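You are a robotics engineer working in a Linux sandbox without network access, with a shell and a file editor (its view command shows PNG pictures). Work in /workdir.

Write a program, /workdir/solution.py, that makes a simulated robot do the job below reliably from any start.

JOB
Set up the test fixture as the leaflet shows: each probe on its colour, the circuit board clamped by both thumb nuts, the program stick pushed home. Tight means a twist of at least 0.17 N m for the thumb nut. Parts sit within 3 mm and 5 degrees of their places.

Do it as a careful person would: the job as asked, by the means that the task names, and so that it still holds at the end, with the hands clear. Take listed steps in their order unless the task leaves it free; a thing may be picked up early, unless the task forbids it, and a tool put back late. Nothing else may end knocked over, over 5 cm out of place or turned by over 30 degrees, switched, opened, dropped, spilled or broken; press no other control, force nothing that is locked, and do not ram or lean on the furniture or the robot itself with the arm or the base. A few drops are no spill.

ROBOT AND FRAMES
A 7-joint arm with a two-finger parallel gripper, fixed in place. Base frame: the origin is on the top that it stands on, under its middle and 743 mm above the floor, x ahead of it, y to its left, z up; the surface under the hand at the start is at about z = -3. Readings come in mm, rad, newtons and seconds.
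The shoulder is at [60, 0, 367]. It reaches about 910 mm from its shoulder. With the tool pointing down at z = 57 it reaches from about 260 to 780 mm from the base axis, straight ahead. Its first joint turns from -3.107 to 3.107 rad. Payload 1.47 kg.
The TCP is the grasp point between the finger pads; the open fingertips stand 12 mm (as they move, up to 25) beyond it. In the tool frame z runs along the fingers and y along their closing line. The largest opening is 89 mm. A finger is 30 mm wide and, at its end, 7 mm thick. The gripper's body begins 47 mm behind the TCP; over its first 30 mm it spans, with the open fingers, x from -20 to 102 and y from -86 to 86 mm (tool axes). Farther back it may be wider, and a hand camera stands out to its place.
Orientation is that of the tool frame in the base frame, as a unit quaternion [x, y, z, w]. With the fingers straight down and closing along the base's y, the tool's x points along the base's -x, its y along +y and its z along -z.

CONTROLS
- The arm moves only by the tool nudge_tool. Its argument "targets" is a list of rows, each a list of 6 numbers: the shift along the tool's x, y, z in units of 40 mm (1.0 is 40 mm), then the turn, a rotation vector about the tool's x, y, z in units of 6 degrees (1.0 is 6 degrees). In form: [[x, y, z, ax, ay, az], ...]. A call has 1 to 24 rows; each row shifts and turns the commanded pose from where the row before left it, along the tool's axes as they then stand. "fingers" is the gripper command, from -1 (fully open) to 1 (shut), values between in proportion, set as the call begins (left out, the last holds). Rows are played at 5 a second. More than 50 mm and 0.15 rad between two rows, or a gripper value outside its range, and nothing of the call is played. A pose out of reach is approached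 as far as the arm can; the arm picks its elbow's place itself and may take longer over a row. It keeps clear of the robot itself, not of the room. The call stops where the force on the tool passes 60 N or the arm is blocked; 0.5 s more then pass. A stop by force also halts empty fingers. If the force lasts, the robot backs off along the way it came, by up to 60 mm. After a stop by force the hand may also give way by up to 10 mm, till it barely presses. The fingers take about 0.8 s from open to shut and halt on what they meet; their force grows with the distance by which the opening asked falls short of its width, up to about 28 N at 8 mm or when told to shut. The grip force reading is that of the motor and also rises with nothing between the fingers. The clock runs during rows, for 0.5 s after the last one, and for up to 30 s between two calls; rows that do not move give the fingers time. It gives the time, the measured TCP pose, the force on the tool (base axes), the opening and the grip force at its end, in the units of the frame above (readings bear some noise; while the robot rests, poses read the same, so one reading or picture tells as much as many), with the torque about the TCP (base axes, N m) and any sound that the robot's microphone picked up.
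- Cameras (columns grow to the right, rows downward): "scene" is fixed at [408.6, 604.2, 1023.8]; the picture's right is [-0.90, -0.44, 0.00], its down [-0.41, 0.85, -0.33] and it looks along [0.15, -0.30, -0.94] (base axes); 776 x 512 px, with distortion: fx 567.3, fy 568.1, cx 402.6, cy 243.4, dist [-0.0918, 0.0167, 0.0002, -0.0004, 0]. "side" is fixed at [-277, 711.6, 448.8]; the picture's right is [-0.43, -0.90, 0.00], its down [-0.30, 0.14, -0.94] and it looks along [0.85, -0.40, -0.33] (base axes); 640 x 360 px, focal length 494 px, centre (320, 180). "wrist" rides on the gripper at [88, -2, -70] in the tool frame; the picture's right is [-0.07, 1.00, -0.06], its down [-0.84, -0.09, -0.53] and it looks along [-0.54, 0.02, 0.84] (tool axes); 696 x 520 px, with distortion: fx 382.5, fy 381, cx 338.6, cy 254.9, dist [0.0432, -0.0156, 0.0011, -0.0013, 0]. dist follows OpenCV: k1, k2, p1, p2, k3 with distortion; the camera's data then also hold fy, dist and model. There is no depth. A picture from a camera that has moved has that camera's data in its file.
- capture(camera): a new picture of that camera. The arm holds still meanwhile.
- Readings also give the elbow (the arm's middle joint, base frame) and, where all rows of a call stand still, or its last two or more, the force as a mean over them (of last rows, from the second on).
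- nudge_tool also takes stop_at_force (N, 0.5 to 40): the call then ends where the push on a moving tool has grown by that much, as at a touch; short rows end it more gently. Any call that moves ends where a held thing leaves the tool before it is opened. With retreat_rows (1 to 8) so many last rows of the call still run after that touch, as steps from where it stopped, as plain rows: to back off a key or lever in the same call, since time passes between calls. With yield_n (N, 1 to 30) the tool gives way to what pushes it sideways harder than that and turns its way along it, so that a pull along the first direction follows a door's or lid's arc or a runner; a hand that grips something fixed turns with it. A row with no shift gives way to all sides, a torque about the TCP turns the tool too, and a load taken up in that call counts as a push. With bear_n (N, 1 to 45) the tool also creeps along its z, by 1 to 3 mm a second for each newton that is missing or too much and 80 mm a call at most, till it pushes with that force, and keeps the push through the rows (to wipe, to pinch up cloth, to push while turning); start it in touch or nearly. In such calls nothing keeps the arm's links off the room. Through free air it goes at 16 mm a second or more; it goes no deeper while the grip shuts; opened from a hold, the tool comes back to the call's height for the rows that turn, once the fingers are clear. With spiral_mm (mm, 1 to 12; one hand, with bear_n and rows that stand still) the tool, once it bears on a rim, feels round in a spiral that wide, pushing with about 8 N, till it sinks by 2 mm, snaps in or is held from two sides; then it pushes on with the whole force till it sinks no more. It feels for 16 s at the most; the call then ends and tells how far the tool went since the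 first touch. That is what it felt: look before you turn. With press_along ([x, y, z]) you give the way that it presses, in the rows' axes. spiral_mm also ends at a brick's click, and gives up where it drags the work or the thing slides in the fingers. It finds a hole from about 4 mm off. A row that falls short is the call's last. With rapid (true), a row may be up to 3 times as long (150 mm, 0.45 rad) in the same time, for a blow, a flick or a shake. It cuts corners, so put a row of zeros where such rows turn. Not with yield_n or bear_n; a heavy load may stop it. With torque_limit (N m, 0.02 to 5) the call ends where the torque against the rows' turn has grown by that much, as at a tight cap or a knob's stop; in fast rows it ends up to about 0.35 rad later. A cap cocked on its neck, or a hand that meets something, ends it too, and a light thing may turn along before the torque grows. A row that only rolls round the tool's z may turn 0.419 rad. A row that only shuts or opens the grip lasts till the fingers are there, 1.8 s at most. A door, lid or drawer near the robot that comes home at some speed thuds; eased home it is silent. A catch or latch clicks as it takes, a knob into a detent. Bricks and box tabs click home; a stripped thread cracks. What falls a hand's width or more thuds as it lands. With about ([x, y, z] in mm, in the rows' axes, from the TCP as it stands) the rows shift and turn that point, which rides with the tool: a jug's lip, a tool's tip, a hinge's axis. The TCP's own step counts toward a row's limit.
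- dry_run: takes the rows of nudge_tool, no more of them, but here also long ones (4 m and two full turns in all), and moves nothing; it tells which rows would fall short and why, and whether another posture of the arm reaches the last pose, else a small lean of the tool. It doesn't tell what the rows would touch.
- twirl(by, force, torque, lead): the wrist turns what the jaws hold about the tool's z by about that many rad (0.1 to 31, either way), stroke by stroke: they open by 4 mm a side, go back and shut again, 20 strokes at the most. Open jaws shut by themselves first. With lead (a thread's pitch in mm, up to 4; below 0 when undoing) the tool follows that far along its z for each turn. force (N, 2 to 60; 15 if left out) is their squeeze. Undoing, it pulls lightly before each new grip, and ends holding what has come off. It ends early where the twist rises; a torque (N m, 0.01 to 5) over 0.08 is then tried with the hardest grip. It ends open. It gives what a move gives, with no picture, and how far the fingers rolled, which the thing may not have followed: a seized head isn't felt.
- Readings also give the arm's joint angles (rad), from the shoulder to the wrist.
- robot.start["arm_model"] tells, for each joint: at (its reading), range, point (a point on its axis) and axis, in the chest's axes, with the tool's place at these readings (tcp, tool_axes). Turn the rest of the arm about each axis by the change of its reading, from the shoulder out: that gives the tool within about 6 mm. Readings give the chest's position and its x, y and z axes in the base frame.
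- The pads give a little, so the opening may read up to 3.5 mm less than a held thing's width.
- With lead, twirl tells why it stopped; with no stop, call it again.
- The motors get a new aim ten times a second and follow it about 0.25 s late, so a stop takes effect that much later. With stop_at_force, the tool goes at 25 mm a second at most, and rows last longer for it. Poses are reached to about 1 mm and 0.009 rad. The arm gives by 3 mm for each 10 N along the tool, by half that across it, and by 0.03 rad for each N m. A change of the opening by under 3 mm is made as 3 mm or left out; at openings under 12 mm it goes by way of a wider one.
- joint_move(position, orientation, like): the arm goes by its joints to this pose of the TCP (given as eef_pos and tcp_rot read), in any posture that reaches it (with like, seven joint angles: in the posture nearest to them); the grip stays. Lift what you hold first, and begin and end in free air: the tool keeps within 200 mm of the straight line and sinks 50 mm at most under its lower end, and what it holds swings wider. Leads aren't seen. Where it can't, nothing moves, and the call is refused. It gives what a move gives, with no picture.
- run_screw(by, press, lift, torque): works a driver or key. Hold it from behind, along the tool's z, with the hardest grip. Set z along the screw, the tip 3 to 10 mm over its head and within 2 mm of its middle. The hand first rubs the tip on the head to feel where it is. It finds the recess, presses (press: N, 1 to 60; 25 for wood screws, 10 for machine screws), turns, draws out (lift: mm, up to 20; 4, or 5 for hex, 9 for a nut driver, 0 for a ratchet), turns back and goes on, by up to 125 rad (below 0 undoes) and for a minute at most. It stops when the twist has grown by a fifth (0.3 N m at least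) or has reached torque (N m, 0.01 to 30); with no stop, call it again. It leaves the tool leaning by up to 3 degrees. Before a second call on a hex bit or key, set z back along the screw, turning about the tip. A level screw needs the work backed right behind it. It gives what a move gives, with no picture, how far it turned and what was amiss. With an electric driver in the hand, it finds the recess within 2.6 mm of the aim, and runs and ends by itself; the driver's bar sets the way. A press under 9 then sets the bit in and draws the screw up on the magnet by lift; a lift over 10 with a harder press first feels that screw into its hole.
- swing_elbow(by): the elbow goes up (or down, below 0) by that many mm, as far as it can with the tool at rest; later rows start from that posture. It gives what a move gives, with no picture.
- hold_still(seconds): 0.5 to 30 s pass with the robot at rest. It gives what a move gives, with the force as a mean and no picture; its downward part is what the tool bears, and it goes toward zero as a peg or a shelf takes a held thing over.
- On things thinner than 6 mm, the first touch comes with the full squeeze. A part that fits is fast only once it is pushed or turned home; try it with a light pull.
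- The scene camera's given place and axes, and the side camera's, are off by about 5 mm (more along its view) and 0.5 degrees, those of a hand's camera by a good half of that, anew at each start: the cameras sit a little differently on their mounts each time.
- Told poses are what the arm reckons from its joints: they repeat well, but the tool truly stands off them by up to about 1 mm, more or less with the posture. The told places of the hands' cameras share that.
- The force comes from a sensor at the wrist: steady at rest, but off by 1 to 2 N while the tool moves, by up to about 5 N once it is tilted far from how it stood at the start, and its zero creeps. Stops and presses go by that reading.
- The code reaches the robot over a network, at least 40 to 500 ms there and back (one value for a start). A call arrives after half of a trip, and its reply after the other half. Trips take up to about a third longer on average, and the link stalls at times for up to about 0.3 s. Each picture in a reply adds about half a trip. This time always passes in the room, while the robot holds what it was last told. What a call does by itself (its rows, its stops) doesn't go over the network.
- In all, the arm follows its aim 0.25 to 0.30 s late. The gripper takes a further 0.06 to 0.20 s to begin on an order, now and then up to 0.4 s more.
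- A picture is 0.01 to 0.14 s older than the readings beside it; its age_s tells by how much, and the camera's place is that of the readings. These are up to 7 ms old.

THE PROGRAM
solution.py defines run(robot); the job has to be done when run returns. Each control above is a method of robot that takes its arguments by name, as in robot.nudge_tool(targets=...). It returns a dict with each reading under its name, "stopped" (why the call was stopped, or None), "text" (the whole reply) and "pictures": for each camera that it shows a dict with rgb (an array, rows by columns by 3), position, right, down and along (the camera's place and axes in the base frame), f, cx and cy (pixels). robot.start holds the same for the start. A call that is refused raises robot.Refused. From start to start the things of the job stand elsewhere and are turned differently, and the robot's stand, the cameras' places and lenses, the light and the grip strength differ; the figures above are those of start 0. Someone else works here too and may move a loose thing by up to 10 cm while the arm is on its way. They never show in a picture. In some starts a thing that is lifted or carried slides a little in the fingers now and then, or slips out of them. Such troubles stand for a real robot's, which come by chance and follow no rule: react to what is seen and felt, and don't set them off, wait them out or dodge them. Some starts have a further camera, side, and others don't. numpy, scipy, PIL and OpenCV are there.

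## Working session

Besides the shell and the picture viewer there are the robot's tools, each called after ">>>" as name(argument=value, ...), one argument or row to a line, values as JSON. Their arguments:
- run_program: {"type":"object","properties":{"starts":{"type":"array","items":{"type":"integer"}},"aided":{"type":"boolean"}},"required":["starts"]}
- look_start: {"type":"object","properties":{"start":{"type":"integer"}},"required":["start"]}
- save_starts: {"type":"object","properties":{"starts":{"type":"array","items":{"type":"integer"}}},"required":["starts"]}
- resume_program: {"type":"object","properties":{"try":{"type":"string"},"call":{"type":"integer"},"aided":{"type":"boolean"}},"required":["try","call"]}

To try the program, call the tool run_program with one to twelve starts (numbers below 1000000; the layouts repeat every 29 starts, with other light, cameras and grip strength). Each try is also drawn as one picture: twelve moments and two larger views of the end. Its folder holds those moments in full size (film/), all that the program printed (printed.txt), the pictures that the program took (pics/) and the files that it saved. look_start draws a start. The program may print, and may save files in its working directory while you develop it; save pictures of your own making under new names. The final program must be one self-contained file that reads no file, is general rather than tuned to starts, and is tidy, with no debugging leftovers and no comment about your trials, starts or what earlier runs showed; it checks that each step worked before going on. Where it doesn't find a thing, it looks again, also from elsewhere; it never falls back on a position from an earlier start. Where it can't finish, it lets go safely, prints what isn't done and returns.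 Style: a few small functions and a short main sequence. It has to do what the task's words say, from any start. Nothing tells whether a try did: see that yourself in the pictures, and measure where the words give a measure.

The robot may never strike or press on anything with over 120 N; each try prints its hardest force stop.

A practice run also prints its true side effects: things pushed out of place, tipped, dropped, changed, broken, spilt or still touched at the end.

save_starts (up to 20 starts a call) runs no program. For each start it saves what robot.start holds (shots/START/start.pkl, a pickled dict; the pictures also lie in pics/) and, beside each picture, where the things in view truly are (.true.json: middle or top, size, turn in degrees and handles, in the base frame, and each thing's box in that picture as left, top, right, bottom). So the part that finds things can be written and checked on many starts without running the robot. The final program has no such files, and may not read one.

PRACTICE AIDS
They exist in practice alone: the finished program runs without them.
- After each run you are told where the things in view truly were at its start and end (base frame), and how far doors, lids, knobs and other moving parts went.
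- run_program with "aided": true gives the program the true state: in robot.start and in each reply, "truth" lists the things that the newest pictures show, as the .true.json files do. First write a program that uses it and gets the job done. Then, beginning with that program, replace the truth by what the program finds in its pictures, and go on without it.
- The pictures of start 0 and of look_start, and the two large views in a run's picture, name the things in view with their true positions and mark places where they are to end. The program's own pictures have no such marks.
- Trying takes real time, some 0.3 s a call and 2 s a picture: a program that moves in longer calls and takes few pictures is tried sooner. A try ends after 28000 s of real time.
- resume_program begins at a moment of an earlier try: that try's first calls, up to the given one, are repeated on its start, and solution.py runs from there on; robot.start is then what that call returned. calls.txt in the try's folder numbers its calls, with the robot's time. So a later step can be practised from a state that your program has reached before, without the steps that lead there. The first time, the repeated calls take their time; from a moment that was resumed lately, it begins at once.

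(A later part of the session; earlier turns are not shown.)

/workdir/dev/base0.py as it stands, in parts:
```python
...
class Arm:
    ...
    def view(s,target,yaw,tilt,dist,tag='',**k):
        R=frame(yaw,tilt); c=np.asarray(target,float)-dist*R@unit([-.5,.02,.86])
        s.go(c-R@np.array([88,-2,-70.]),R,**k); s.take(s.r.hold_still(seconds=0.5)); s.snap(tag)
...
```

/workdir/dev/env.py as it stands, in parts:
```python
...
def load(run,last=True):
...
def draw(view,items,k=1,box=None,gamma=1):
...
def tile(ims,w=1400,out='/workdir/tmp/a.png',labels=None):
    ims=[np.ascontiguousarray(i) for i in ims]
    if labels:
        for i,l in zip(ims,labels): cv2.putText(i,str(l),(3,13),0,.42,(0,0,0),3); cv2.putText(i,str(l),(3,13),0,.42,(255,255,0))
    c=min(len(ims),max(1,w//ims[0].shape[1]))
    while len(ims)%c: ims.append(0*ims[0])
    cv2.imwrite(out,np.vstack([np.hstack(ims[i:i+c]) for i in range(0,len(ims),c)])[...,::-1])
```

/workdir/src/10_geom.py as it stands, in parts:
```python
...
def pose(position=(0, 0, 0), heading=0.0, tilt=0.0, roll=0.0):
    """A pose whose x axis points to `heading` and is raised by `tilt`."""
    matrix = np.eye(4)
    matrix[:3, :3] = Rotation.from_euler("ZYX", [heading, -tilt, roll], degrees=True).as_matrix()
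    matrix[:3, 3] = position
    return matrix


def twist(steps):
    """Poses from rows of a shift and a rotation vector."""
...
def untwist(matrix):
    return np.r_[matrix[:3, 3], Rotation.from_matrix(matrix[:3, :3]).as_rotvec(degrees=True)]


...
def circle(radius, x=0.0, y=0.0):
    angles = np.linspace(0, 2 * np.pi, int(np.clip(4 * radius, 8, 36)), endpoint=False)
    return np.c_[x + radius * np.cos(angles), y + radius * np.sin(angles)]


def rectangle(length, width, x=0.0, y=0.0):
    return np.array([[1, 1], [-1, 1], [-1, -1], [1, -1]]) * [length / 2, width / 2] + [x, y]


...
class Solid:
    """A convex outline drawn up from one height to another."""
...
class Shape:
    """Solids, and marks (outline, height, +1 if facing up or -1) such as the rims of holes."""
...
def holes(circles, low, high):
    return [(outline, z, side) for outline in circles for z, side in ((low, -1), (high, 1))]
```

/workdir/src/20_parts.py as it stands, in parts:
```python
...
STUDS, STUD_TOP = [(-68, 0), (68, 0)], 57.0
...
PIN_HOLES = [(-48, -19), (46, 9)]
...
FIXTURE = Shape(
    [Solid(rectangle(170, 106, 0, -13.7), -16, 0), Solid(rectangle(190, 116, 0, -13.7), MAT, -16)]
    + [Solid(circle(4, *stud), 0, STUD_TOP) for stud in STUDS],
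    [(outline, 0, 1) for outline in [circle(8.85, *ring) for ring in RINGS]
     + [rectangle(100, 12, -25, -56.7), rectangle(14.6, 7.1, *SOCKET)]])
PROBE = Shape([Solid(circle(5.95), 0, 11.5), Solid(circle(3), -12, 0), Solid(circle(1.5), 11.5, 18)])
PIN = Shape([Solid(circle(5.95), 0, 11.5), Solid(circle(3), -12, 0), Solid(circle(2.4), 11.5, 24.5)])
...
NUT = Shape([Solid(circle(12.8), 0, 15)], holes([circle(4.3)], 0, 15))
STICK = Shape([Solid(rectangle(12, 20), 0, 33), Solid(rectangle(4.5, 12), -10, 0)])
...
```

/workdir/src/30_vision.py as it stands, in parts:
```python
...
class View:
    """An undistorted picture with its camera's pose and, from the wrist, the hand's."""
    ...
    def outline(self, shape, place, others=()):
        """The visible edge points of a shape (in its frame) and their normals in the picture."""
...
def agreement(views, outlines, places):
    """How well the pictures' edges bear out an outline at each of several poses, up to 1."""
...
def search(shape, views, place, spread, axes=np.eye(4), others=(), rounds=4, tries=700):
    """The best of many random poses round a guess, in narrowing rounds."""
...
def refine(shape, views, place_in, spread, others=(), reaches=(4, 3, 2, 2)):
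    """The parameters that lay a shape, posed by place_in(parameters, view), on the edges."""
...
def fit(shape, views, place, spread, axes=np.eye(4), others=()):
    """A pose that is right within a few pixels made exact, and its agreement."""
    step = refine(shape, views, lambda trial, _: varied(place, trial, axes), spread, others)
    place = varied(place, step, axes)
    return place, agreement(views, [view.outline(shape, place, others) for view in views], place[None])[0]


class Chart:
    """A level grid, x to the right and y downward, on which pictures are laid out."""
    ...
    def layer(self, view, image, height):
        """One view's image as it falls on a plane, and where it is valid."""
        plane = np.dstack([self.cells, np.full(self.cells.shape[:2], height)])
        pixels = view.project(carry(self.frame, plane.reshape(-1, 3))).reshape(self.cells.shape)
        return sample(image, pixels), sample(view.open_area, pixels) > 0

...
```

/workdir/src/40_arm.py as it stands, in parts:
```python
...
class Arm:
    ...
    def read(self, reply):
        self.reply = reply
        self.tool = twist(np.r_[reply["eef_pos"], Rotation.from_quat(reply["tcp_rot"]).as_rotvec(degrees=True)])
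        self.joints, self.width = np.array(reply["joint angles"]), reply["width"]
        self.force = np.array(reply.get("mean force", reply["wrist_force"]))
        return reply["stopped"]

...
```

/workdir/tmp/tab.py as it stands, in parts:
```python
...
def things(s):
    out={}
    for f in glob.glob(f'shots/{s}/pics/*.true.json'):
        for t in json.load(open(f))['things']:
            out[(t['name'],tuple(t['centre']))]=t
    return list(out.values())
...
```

View /workdir/start0/pics/000_scene.png

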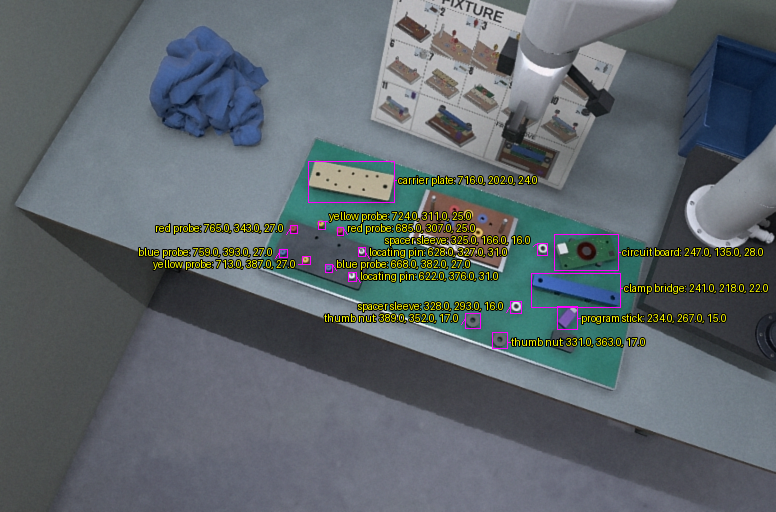

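View /workdir/start0/pics/000_side.png

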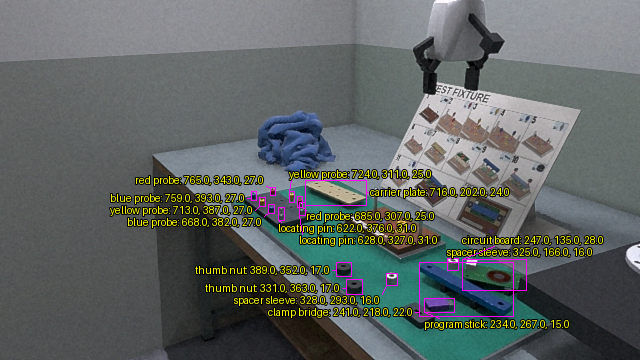

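```bash
cd /workdir && cat dev/sh.py dev/m2.py | head -70; cat > tmp/t1.py <<'E'
exec(open('/workdir/dev/env.py').read())
S=pickle.load(open('runs/004_start3/shots.pkl','rb'))
print([(i,s['tag']) for i,s in enumerate(S)])
print(np.load('tmp/h3_0.npy'))
V=load('007_start5'); F,T=pickle.load(open(V.dir+'/F.pkl','rb'))
print(len(V),[V.L[i]['tag'] for i in range(len(V))])
tile([draw(V[i],[(FIXTURE,F)],1.0) for i in (4,6,8,9)])
E
python tmp/t1.py
```

```text
import sys,pickle,numpy as np,cv2
S=pickle.load(open(sys.argv[1]+'/shots.pkl','rb')); ids=[int(x) for x in sys.argv[2].split(',')] if len(sys.argv)>2 and sys.argv[2]!='all' else range(len(S))
x0,y0,x1,y1=[int(x) for x in sys.argv[3].split(',')] if len(sys.argv)>3 else (0,0,696,520)
k=float(sys.argv[4]) if len(sys.argv)>4 else 1
ims=[]
for i in ids:
    im=cv2.resize(np.ascontiguousarray(S[i]['pic']['rgb'][y0:y1,x0:x1]),None,fx=k,fy=k,interpolation=cv2.INTER_CUBIC); cv2.putText(im,f"{i} {S[i]['tag']}",(3,14),0,.5,(255,255,0)); ims.append(im)
c=max(1,1400//ims[0].shape[1]); c=min(c,len(ims))
while len(ims)%c: ims.append(0*ims[0])
cv2.imwrite('tmp/a.png',np.vstack([np.hstack(ims[i:i+c]) for i in range(0,len(ims),c)])[...,::-1])
import sys; sys.path.insert(0,'dev')
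from meas import *
h=np.load('tmp/h3_0.npy')
def grid(im,w,hh,k,step=10):
    im=np.ascontiguousarray(im)
    for u in range(-int(w/2)//step*step,int(w/2),step):
        x=int((u+w/2)*k)
        for v in range(-int(hh/2)//step*step,int(hh/2),step):
            y=int((hh/2-v)*k); cv2.circle(im,(x,y),1,(255,0,255),-1)
        cv2.putText(im,str(u),(x-10,10),0,.35,(255,255,0))
    for v in range(-int(hh/2)//step*step,int(hh/2),step): cv2.putText(im,str(v),(0,int((hh/2-v)*k)+4),0,.35,(255,255,0))
    return im
def circle(ids,c,r,shift=8):
    x=np.r_[c,r].astype(float)
    for it in range(4):
        E=[circ_edges(S[i],h,x[:3],x[3],2.5 if it<2 else 1.5,shift if it==0 else 0) for i in ids]
        o=least_squares(lambda x:np.concatenate([((proj(S[i],x[:3]+x[3]*C,h)-e[0])*e[1]).sum(1) for i,e in zip(ids,E)]),x,loss='cauchy',f_scale=.5); x=o.x
    return x
if __name__=='__main__':
    ims=[grid(ortho(S[1],h,[484.5,124.64+10,33.28],180,220,140,5),220,140,5),grid(ortho(S[15],h,[716,109,26],-11,220,70,5),220,70,5),grid(ortho(S[34],h,[262,104,23],-153,220,70,5),220,70,5)]
    cv2.imwrite('tmp/a.png',np.vstack(ims)[...,::-1])
    cv2.imwrite('tmp/b.png',np.vstack([np.hstack([S[i]['pic']['rgb'] for i in r]) for r in [(7,29),(35,27)]])[...,::-1])
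[(0, 'fix'), (1, 'fix'), (2, 'fix'), (3, 'fix'), (4, 'fix'), (5, 'fix'), (6, 'fix'), (7, 'fix'), (8, 'fix'), (9, 'fix'), (10, 'fix'), (11, 'fix'), (12, 'fix'), (13, 'plate'), (14, 'plate'), (15, 'plate'), (16, 'plate'), (17, 'rack'), (18, 'rack'), (19, 'rack'), (20, 'rack'), (21, 'rack'), (22, 'nut'), (23, 'nut'), (24, 'nut'), (25, 'nut'), (26, 'stick'), (27, 'stick'), (28, 'stick'), (29, 'bridge'), (30, 'bridge'), (31, 'bridge'), (32, 'board'), (33, 'board'), (34, 'board'), (35, 'board'), (36, 'finger'), (37, 'finger'), (38, 'finger'), (39, 'finger'), (40, 'finger'), (41, 'finger'), (42, 'hand'), (43, 'hand'), (44, 'hand'), (45, 'hand'), (46, 'hand'), (47, 'hand')]
[ 0.75  0.76 -2.92 -5.6   4.15 -1.67]
18 ['run<run', 'run<run', 'find_fixture<run<run', 'calibrate<run<run', 'calibrate<run<run', 'calibrate<run<run', 'calibrate<run<run', 'calibrate<run<run', 'calibrate<run<run', 'calibrate<run<run', 'run<run', 'run<run', 'run<run', 'run<run', 'run<run', 'run<run', 'run<run', 'run<run']
```

View /workdir/tmp/a.png

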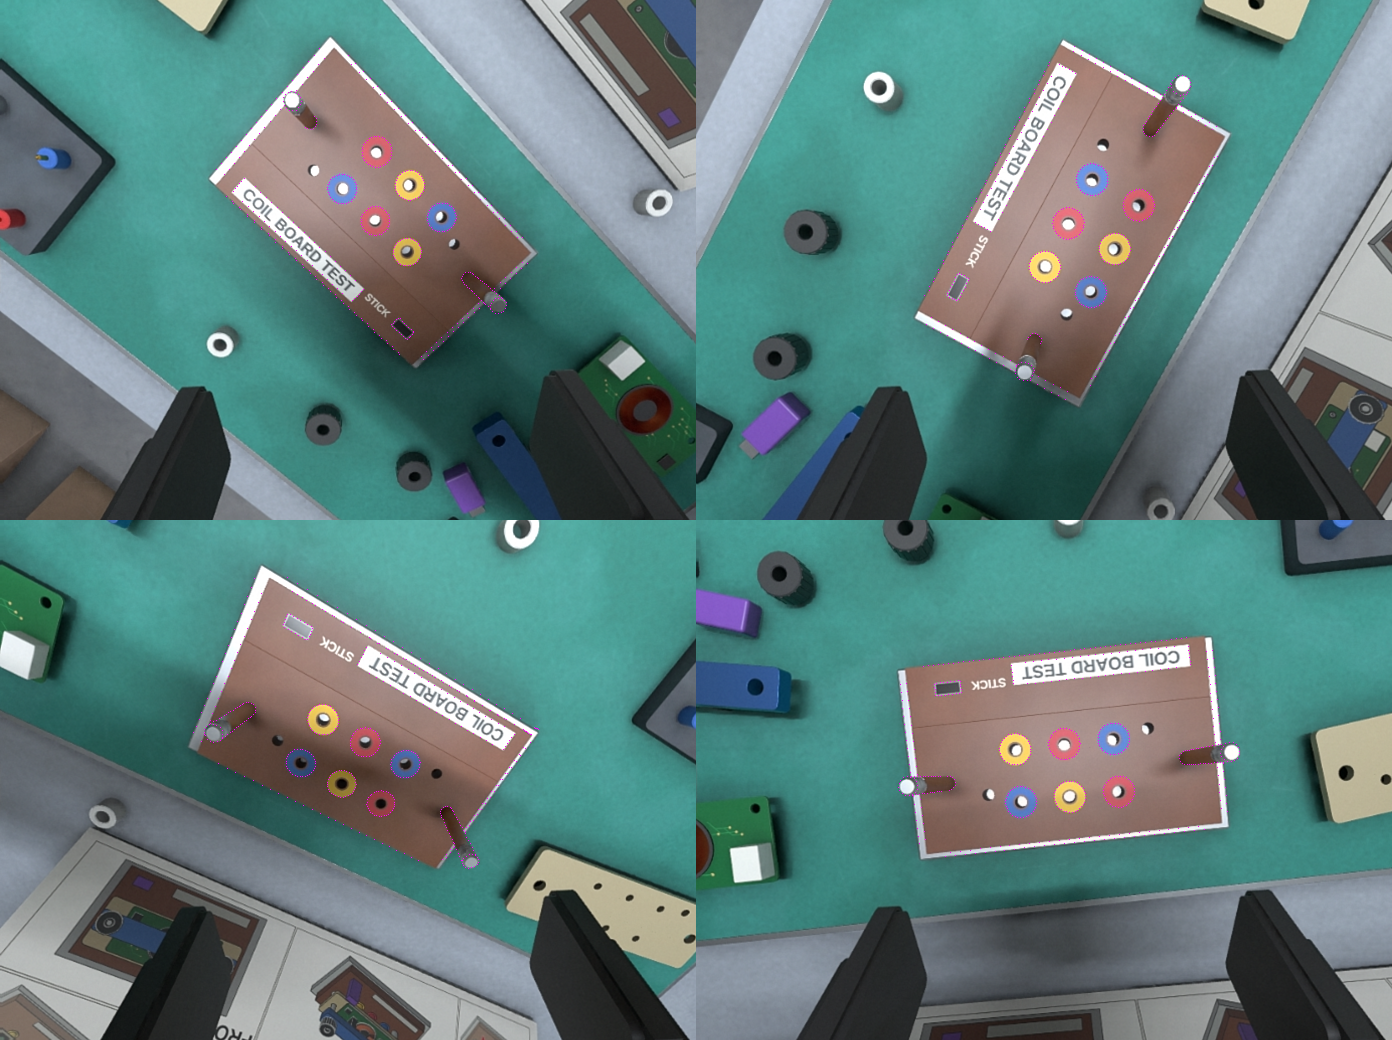

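```bash
cd /workdir && cat dev/meas.py | head -20; cat > dev/old.py <<'E'
exec(open('/workdir/dev/env.py').read())
S=pickle.load(open('/workdir/runs/004_start3/shots.pkl','rb'))
def tool_of(s):
    T=np.eye(4); T[:3,:3]=s['R']; T[:3,3]=s['p']; return T
mount=inv(tool_of(S[0]))@View(S[0]['pic']).told
F=pose([484.5,124.64,33.28],179.89)
vs=[View(s['pic'],np.eye(4),mount,s['w']) for s in S[:13]]
def place_in(trial, view): return view.told @ inv(twist(trial[6:])) @ inv(view.told) @ F @ twist(trial[:6])
spread = np.array([5, 5, 5, 0.05, 0.05, 2, 3, 3, 4, 0.4, 0.4, 0.4])
x=refine(FIXTURE,vs,place_in,spread,reaches=(7,5,4,3,2,2))
CORR=twist(x[6:]); F=F@twist(x[:6])
W=[View(s['pic'],CORR,mount,s['w']) for s in S[:42]]
def fitdims(make,dims,views,T,spread,others=()):
    from scipy.optimize import minimize
    dims=np.array(dims,float)
    for it in range(3):
        T,sc=fit(make(*dims),views,T,spread,others=others)
        for k in range(len(dims)):
            c=[]
            for d in np.arange(-1.5,1.51,.25)*(1 if it<2 else .4):
                e=dims.copy(); e[k]+=d; sh=make(*e)
                c.append((agreement(views,[v.outline(sh,T,others) for v in views],T[None])[0],d))
            dims[k]+=max(c)[1]
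    print(dims,untwist(inv(F)@T),sc); return make(*dims),T
E
cat > tmp/t1.py <<'E'
exec(open('/workdir/dev/old.py').read())
print(x)
ims=[]
def do(sh,ids,T,box,k):
    v=[W[i] for i in ids]
    T,sc=search(sh,v,T,[1,1,.5,0,0,1]); T,sc=fit(sh,v,T,[2,2,2,.1,.1,2]); print(untwist(inv(F)@T),sc)
    for w in v[:4]: ims.append(cv2.resize(draw(w,[(sh,T)],k,box,.7),(340,340),interpolation=cv2.INTER_AREA))
do(PROBE,[17,18,19,20,21],pose([743,297,23.2]),40,4.25)
do(PIN,[17,18,19,20,21],pose([651,247,23.2]),50,3.4)
do(NUT,[22,23,24,25],pose([367,294.8,9.2]),60,2.83)
do(STICK,[26,27,28,29],pose([238,240,15.2],-136+90,90)@pose([0,0,-11.5]),80,2.125)
tile(ims)
E
python tmp/t1.py
```

```text
import pickle, numpy as np, cv2
from scipy.spatial.transform import Rotation as Rot
from scipy.optimize import least_squares
from scipy.ndimage import map_coordinates
np.set_printoptions(precision=2,suppress=True,linewidth=200)
S=pickle.load(open('runs/004_start3/shots.pkl','rb'))
def campose(s,h):
    p=s['pic']; R=Rot.from_matrix(np.c_[p['right'],p['down'],p['along']]).as_matrix()
    return R@Rot.from_rotvec(h[3:]/1000).as_matrix(), p['position']+R@h[:3]
def proj(s,X,h):
    R,c=campose(s,h); p=s['pic']; Y=(X-c)@R; x=Y[...,0]/Y[...,2]; y=Y[...,1]/Y[...,2]
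    k1,k2,p1,p2,k3=p.get('dist',[0]*5); r2=x*x+y*y; g=1+k1*r2+k2*r2*r2
    return np.stack([p['f']*(x*g+2*p1*x*y+p2*(r2+2*x*x))+p['cx']-OFF,p.get('fy',p['f'])*(y*g+p1*(r2+2*y*y)+2*p2*x*y)+p['cy']-OFF],-1)
OFF=0.0
def ortho(s,h,c,yaw,w,hh,k):
    u,v=np.meshgrid((np.arange(int(w*k))+.5)/k-w/2,hh/2-(np.arange(int(hh*k))+.5)/k)
    a=np.radians(yaw); X=np.stack([c[0]+u*np.cos(a)-v*np.sin(a),c[1]+u*np.sin(a)+v*np.cos(a),0*u+c[2]],-1)
    q=proj(s,X,h).astype(np.float32); return cv2.remap(s['pic']['rgb'],q[...,0],q[...,1],cv2.INTER_CUBIC)
A=np.linspace(0,2*np.pi,40,endpoint=False); C=np.c_[np.cos(A),np.sin(A),0*A]
def circ_edges(s,h,c,r,rng,shift=True):
[ 0.01 -0.03 -0.08 -0.04  0.12 -0.06  0.94  0.84 -3.15 -0.27  0.17  0.02]
[-257.42 -173.22  -10.4    -0.15   -0.12  179.03] 0.5410603112631857
[-165.58 -123.23  -10.35    0.18    0.04 -178.7 ] 0.37608108437213617
[ 118.01 -170.08  -24.02    0.16    0.1  -179.72] 0.6468321740651
[ 238.28 -105.91  -18.08   99.97  -42.99   99.93] 0.5342612946308801
```

View /workdir/tmp/a.png

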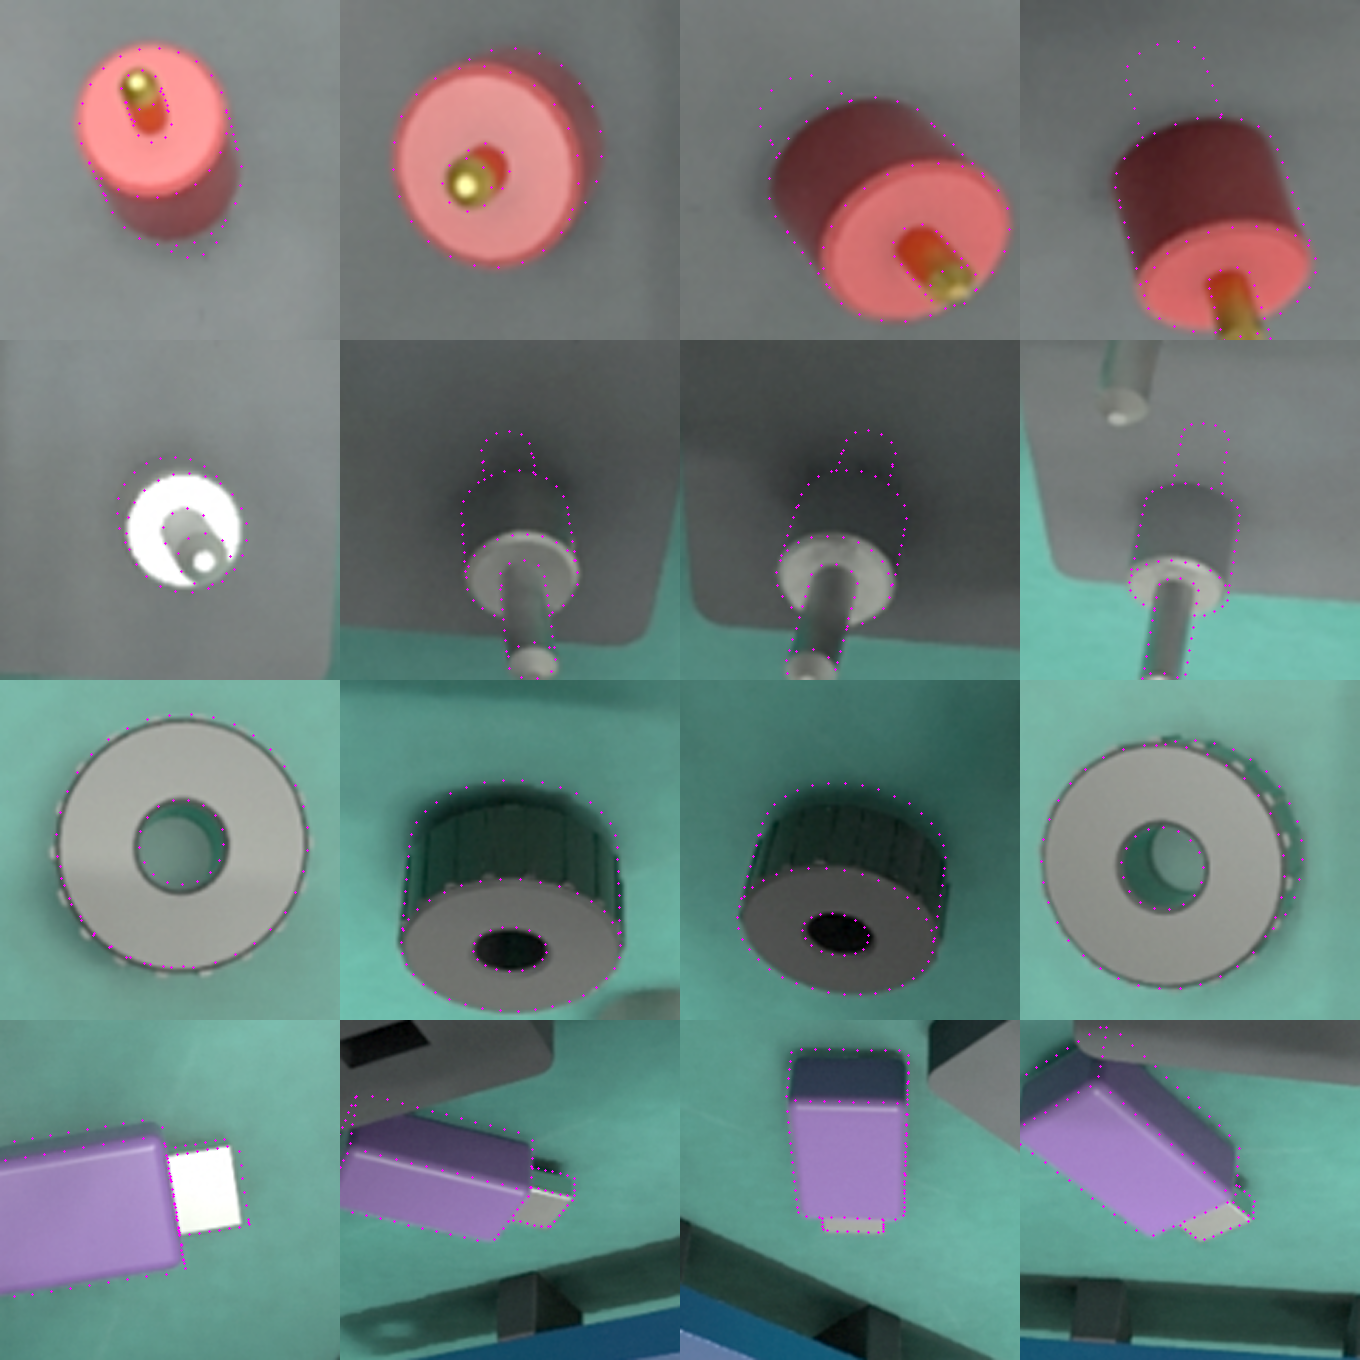

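```bash
cd /workdir && cat > tmp/t1.py <<'E'
exec(open('/workdir/dev/old.py').read())
ims=[]
def do(make,dims,ids,T,box=None,k=1,sp=[2,2,.02,.1,.1,2],show=()):
    v=[W[i] for i in ids]
    T,sc=search(make(*dims),v,T,[1,1,0,0,0,1]); sh,T=fitdims(make,dims,v,T,sp)
    for i in show: ims.append(cv2.resize(draw(W[i],[(sh,T)],k,box,.7),(460,460),interpolation=cv2.INTER_AREA))
do(lambda r,h,r2,h2:Shape([Solid(circle(r),0,h),Solid(circle(max(r2,.3)),h,h2)]),[5.95,11.5,1.6,18],[17,18,19,20,21],pose([743,297,23.2]))
do(lambda r,h,r2,h2:Shape([Solid(circle(r),0,h),Solid(circle(r2),h,h2)]),[5.95,11.5,2.4,24.5],[17,18,19,20,21],pose([651,247,23.2]))
do(lambda r,l,h,r2:Shape([Solid(circle(r),l,h)],holes([circle(r2)],l,h)),[12.8,2,15,4.3],[22,23,24,25],pose([367,294.8,9.2]))
do(lambda a,b,h,c,d,e:Shape([Solid(rectangle(a,b),0,h),Solid(rectangle(c,d),-e,0)]),[12,20,33,4.5,12,10],[26,27,28,29],pose([238,240,15.2],-136+90,90)@pose([0,0,-11.5]))
def board(a,b,x,y,h,c,cx,cy,ch,r1,r2,r3,h1,h2): return Shape([Solid(rectangle(112, 52), 0, 1.6), Solid(rectangle(a,b,x,y), 1.6, h)],
              holes([circle(2.95, *at) for at in PIN_HOLES], 0, 1.6)+ [(circle(r1), h1, 1), (circle(r2), h2, 1), (circle(r3), h2, 1),(rectangle(c,c,cx,cy), ch, 1)])
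do(board,[16,20,-46,13,12.6,10,46,-14.5,2.8,20.5,18.4,8.5,2.2,3.1],[32,33,34,35],pose([262,104,21.2],-153),180,1.28,show=(32,34,35))
do(lambda a,b,x:Shape([Solid(rectangle(162, 24), 16, 26)]+ [Solid(rectangle(a,b,s*x), 0, 16) for s in (-1,1)],holes([circle(4.55, *at) for at in STUDS], 16, 26)),[10,18,30],[27,28,29,30,31,32],pose([259,183,9.2],4.5),250,.92,show=(29,30,31))
tile(ims)
E
python tmp/t1.py
```

```text
[ 5.85 11.85  1.5  17.75] [-257.46 -173.18  -10.62    0.1     0.13 -177.04] 0.6304804890167195
[ 5.85 11.5   2.3  25.15] [-165.59 -123.23  -10.41    0.17    0.1  -176.93] 0.4633631788149807
[12.8   0.85 14.85  4.65] [ 117.84 -170.01  -23.87   -0.29   -0.09  176.52] 0.6642369988855179
[10.55 19.15 32.85  4.25 11.1   9.3 ] [ 238.03 -106.09  -17.58  100.01  -42.78  100.38] 0.5811265991675233
[ 16.    19.95 -46.65  12.5   12.25  11.85  48.1  -13.15   1.4   18.15  18.25   8.6    3.45   3.25] [221.43  21.99 -11.6    0.22  -0.01  27.59] 0.6366566857123495
[ 9.05 21.6  29.  ] [ 224.88  -57.78  -23.65    0.01    0.38 -175.36] 0.6147449340466297
```

View /workdir/tmp/a.png

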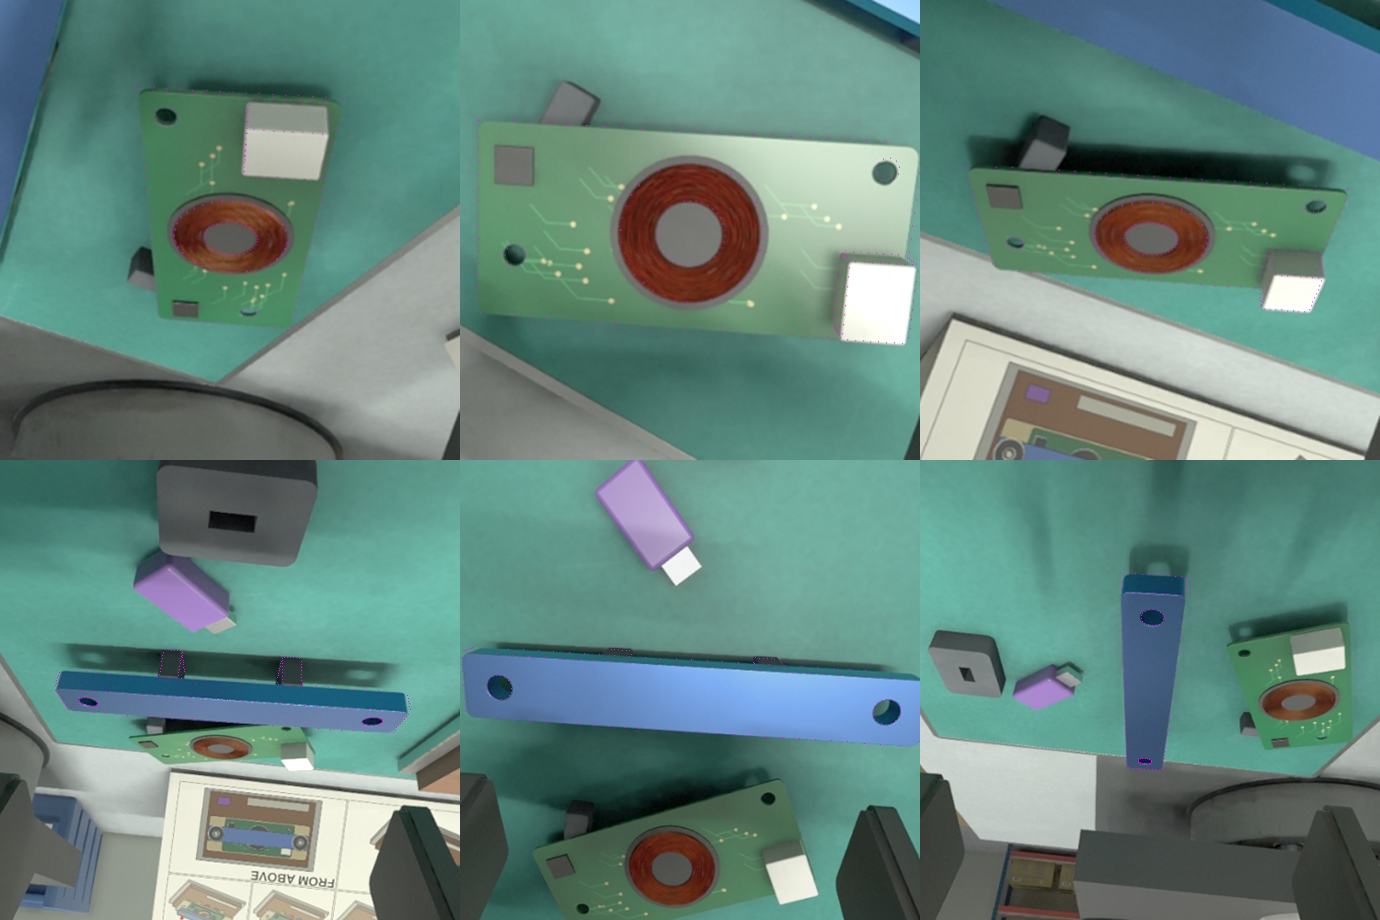

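```bash
cd /workdir && cat > tmp/t1.py <<'E'
exec(open('/workdir/dev/env.py').read())
sys.path.insert(0,'tmp'); from tab import things
import collections
c=collections.Counter((t['name'],tuple(t['size'])) for s in range(40) for t in things(s)); print(c)
ims=[]
for s in [0,1,2,3,5,8,9,11,13,19,21,24,27,29,32]:
    d=pickle.load(open(f'shots/{s}/start.pkl','rb')); v=View(d['pictures']['scene'])
    ch=Chart(np.eye(4),(-150,-350),(410,350),2.0); im,_=ch.layer(v,v.rgb,100); im=np.ascontiguousarray((255*(im/255)**.6).astype(np.uint8))
    for r in (100,200): cv2.circle(im,(75,175),r//2,(255,0,255),1)
    ims.append(im[::-1])
tile(ims,labels=[0,1,2,3,5,8,9,11,13,19,21,24,27,29,32])
E
python tmp/t1.py
```

```text
Counter({('red probe', (12.0, 12.0, 31.0)): 80, ('yellow probe', (12.0, 12.0, 31.0)): 80, ('blue probe', (12.0, 12.0, 31.0)): 80, ('locating pin', (12.0, 12.0, 39.0)): 80, ('spacer sleeve', (18.0, 18.0, 14.0)): 80, ('thumb nut', (26.0, 26.0, 15.0)): 80, ('carrier plate', (162.0, 56.0, 5.0)): 40, ('circuit board', (112.0, 52.0, 13.0)): 40, ('clamp bridge', (162.0, 24.0, 26.0)): 40, ('program stick', (20.0, 12.0, 43.0)): 40})
```

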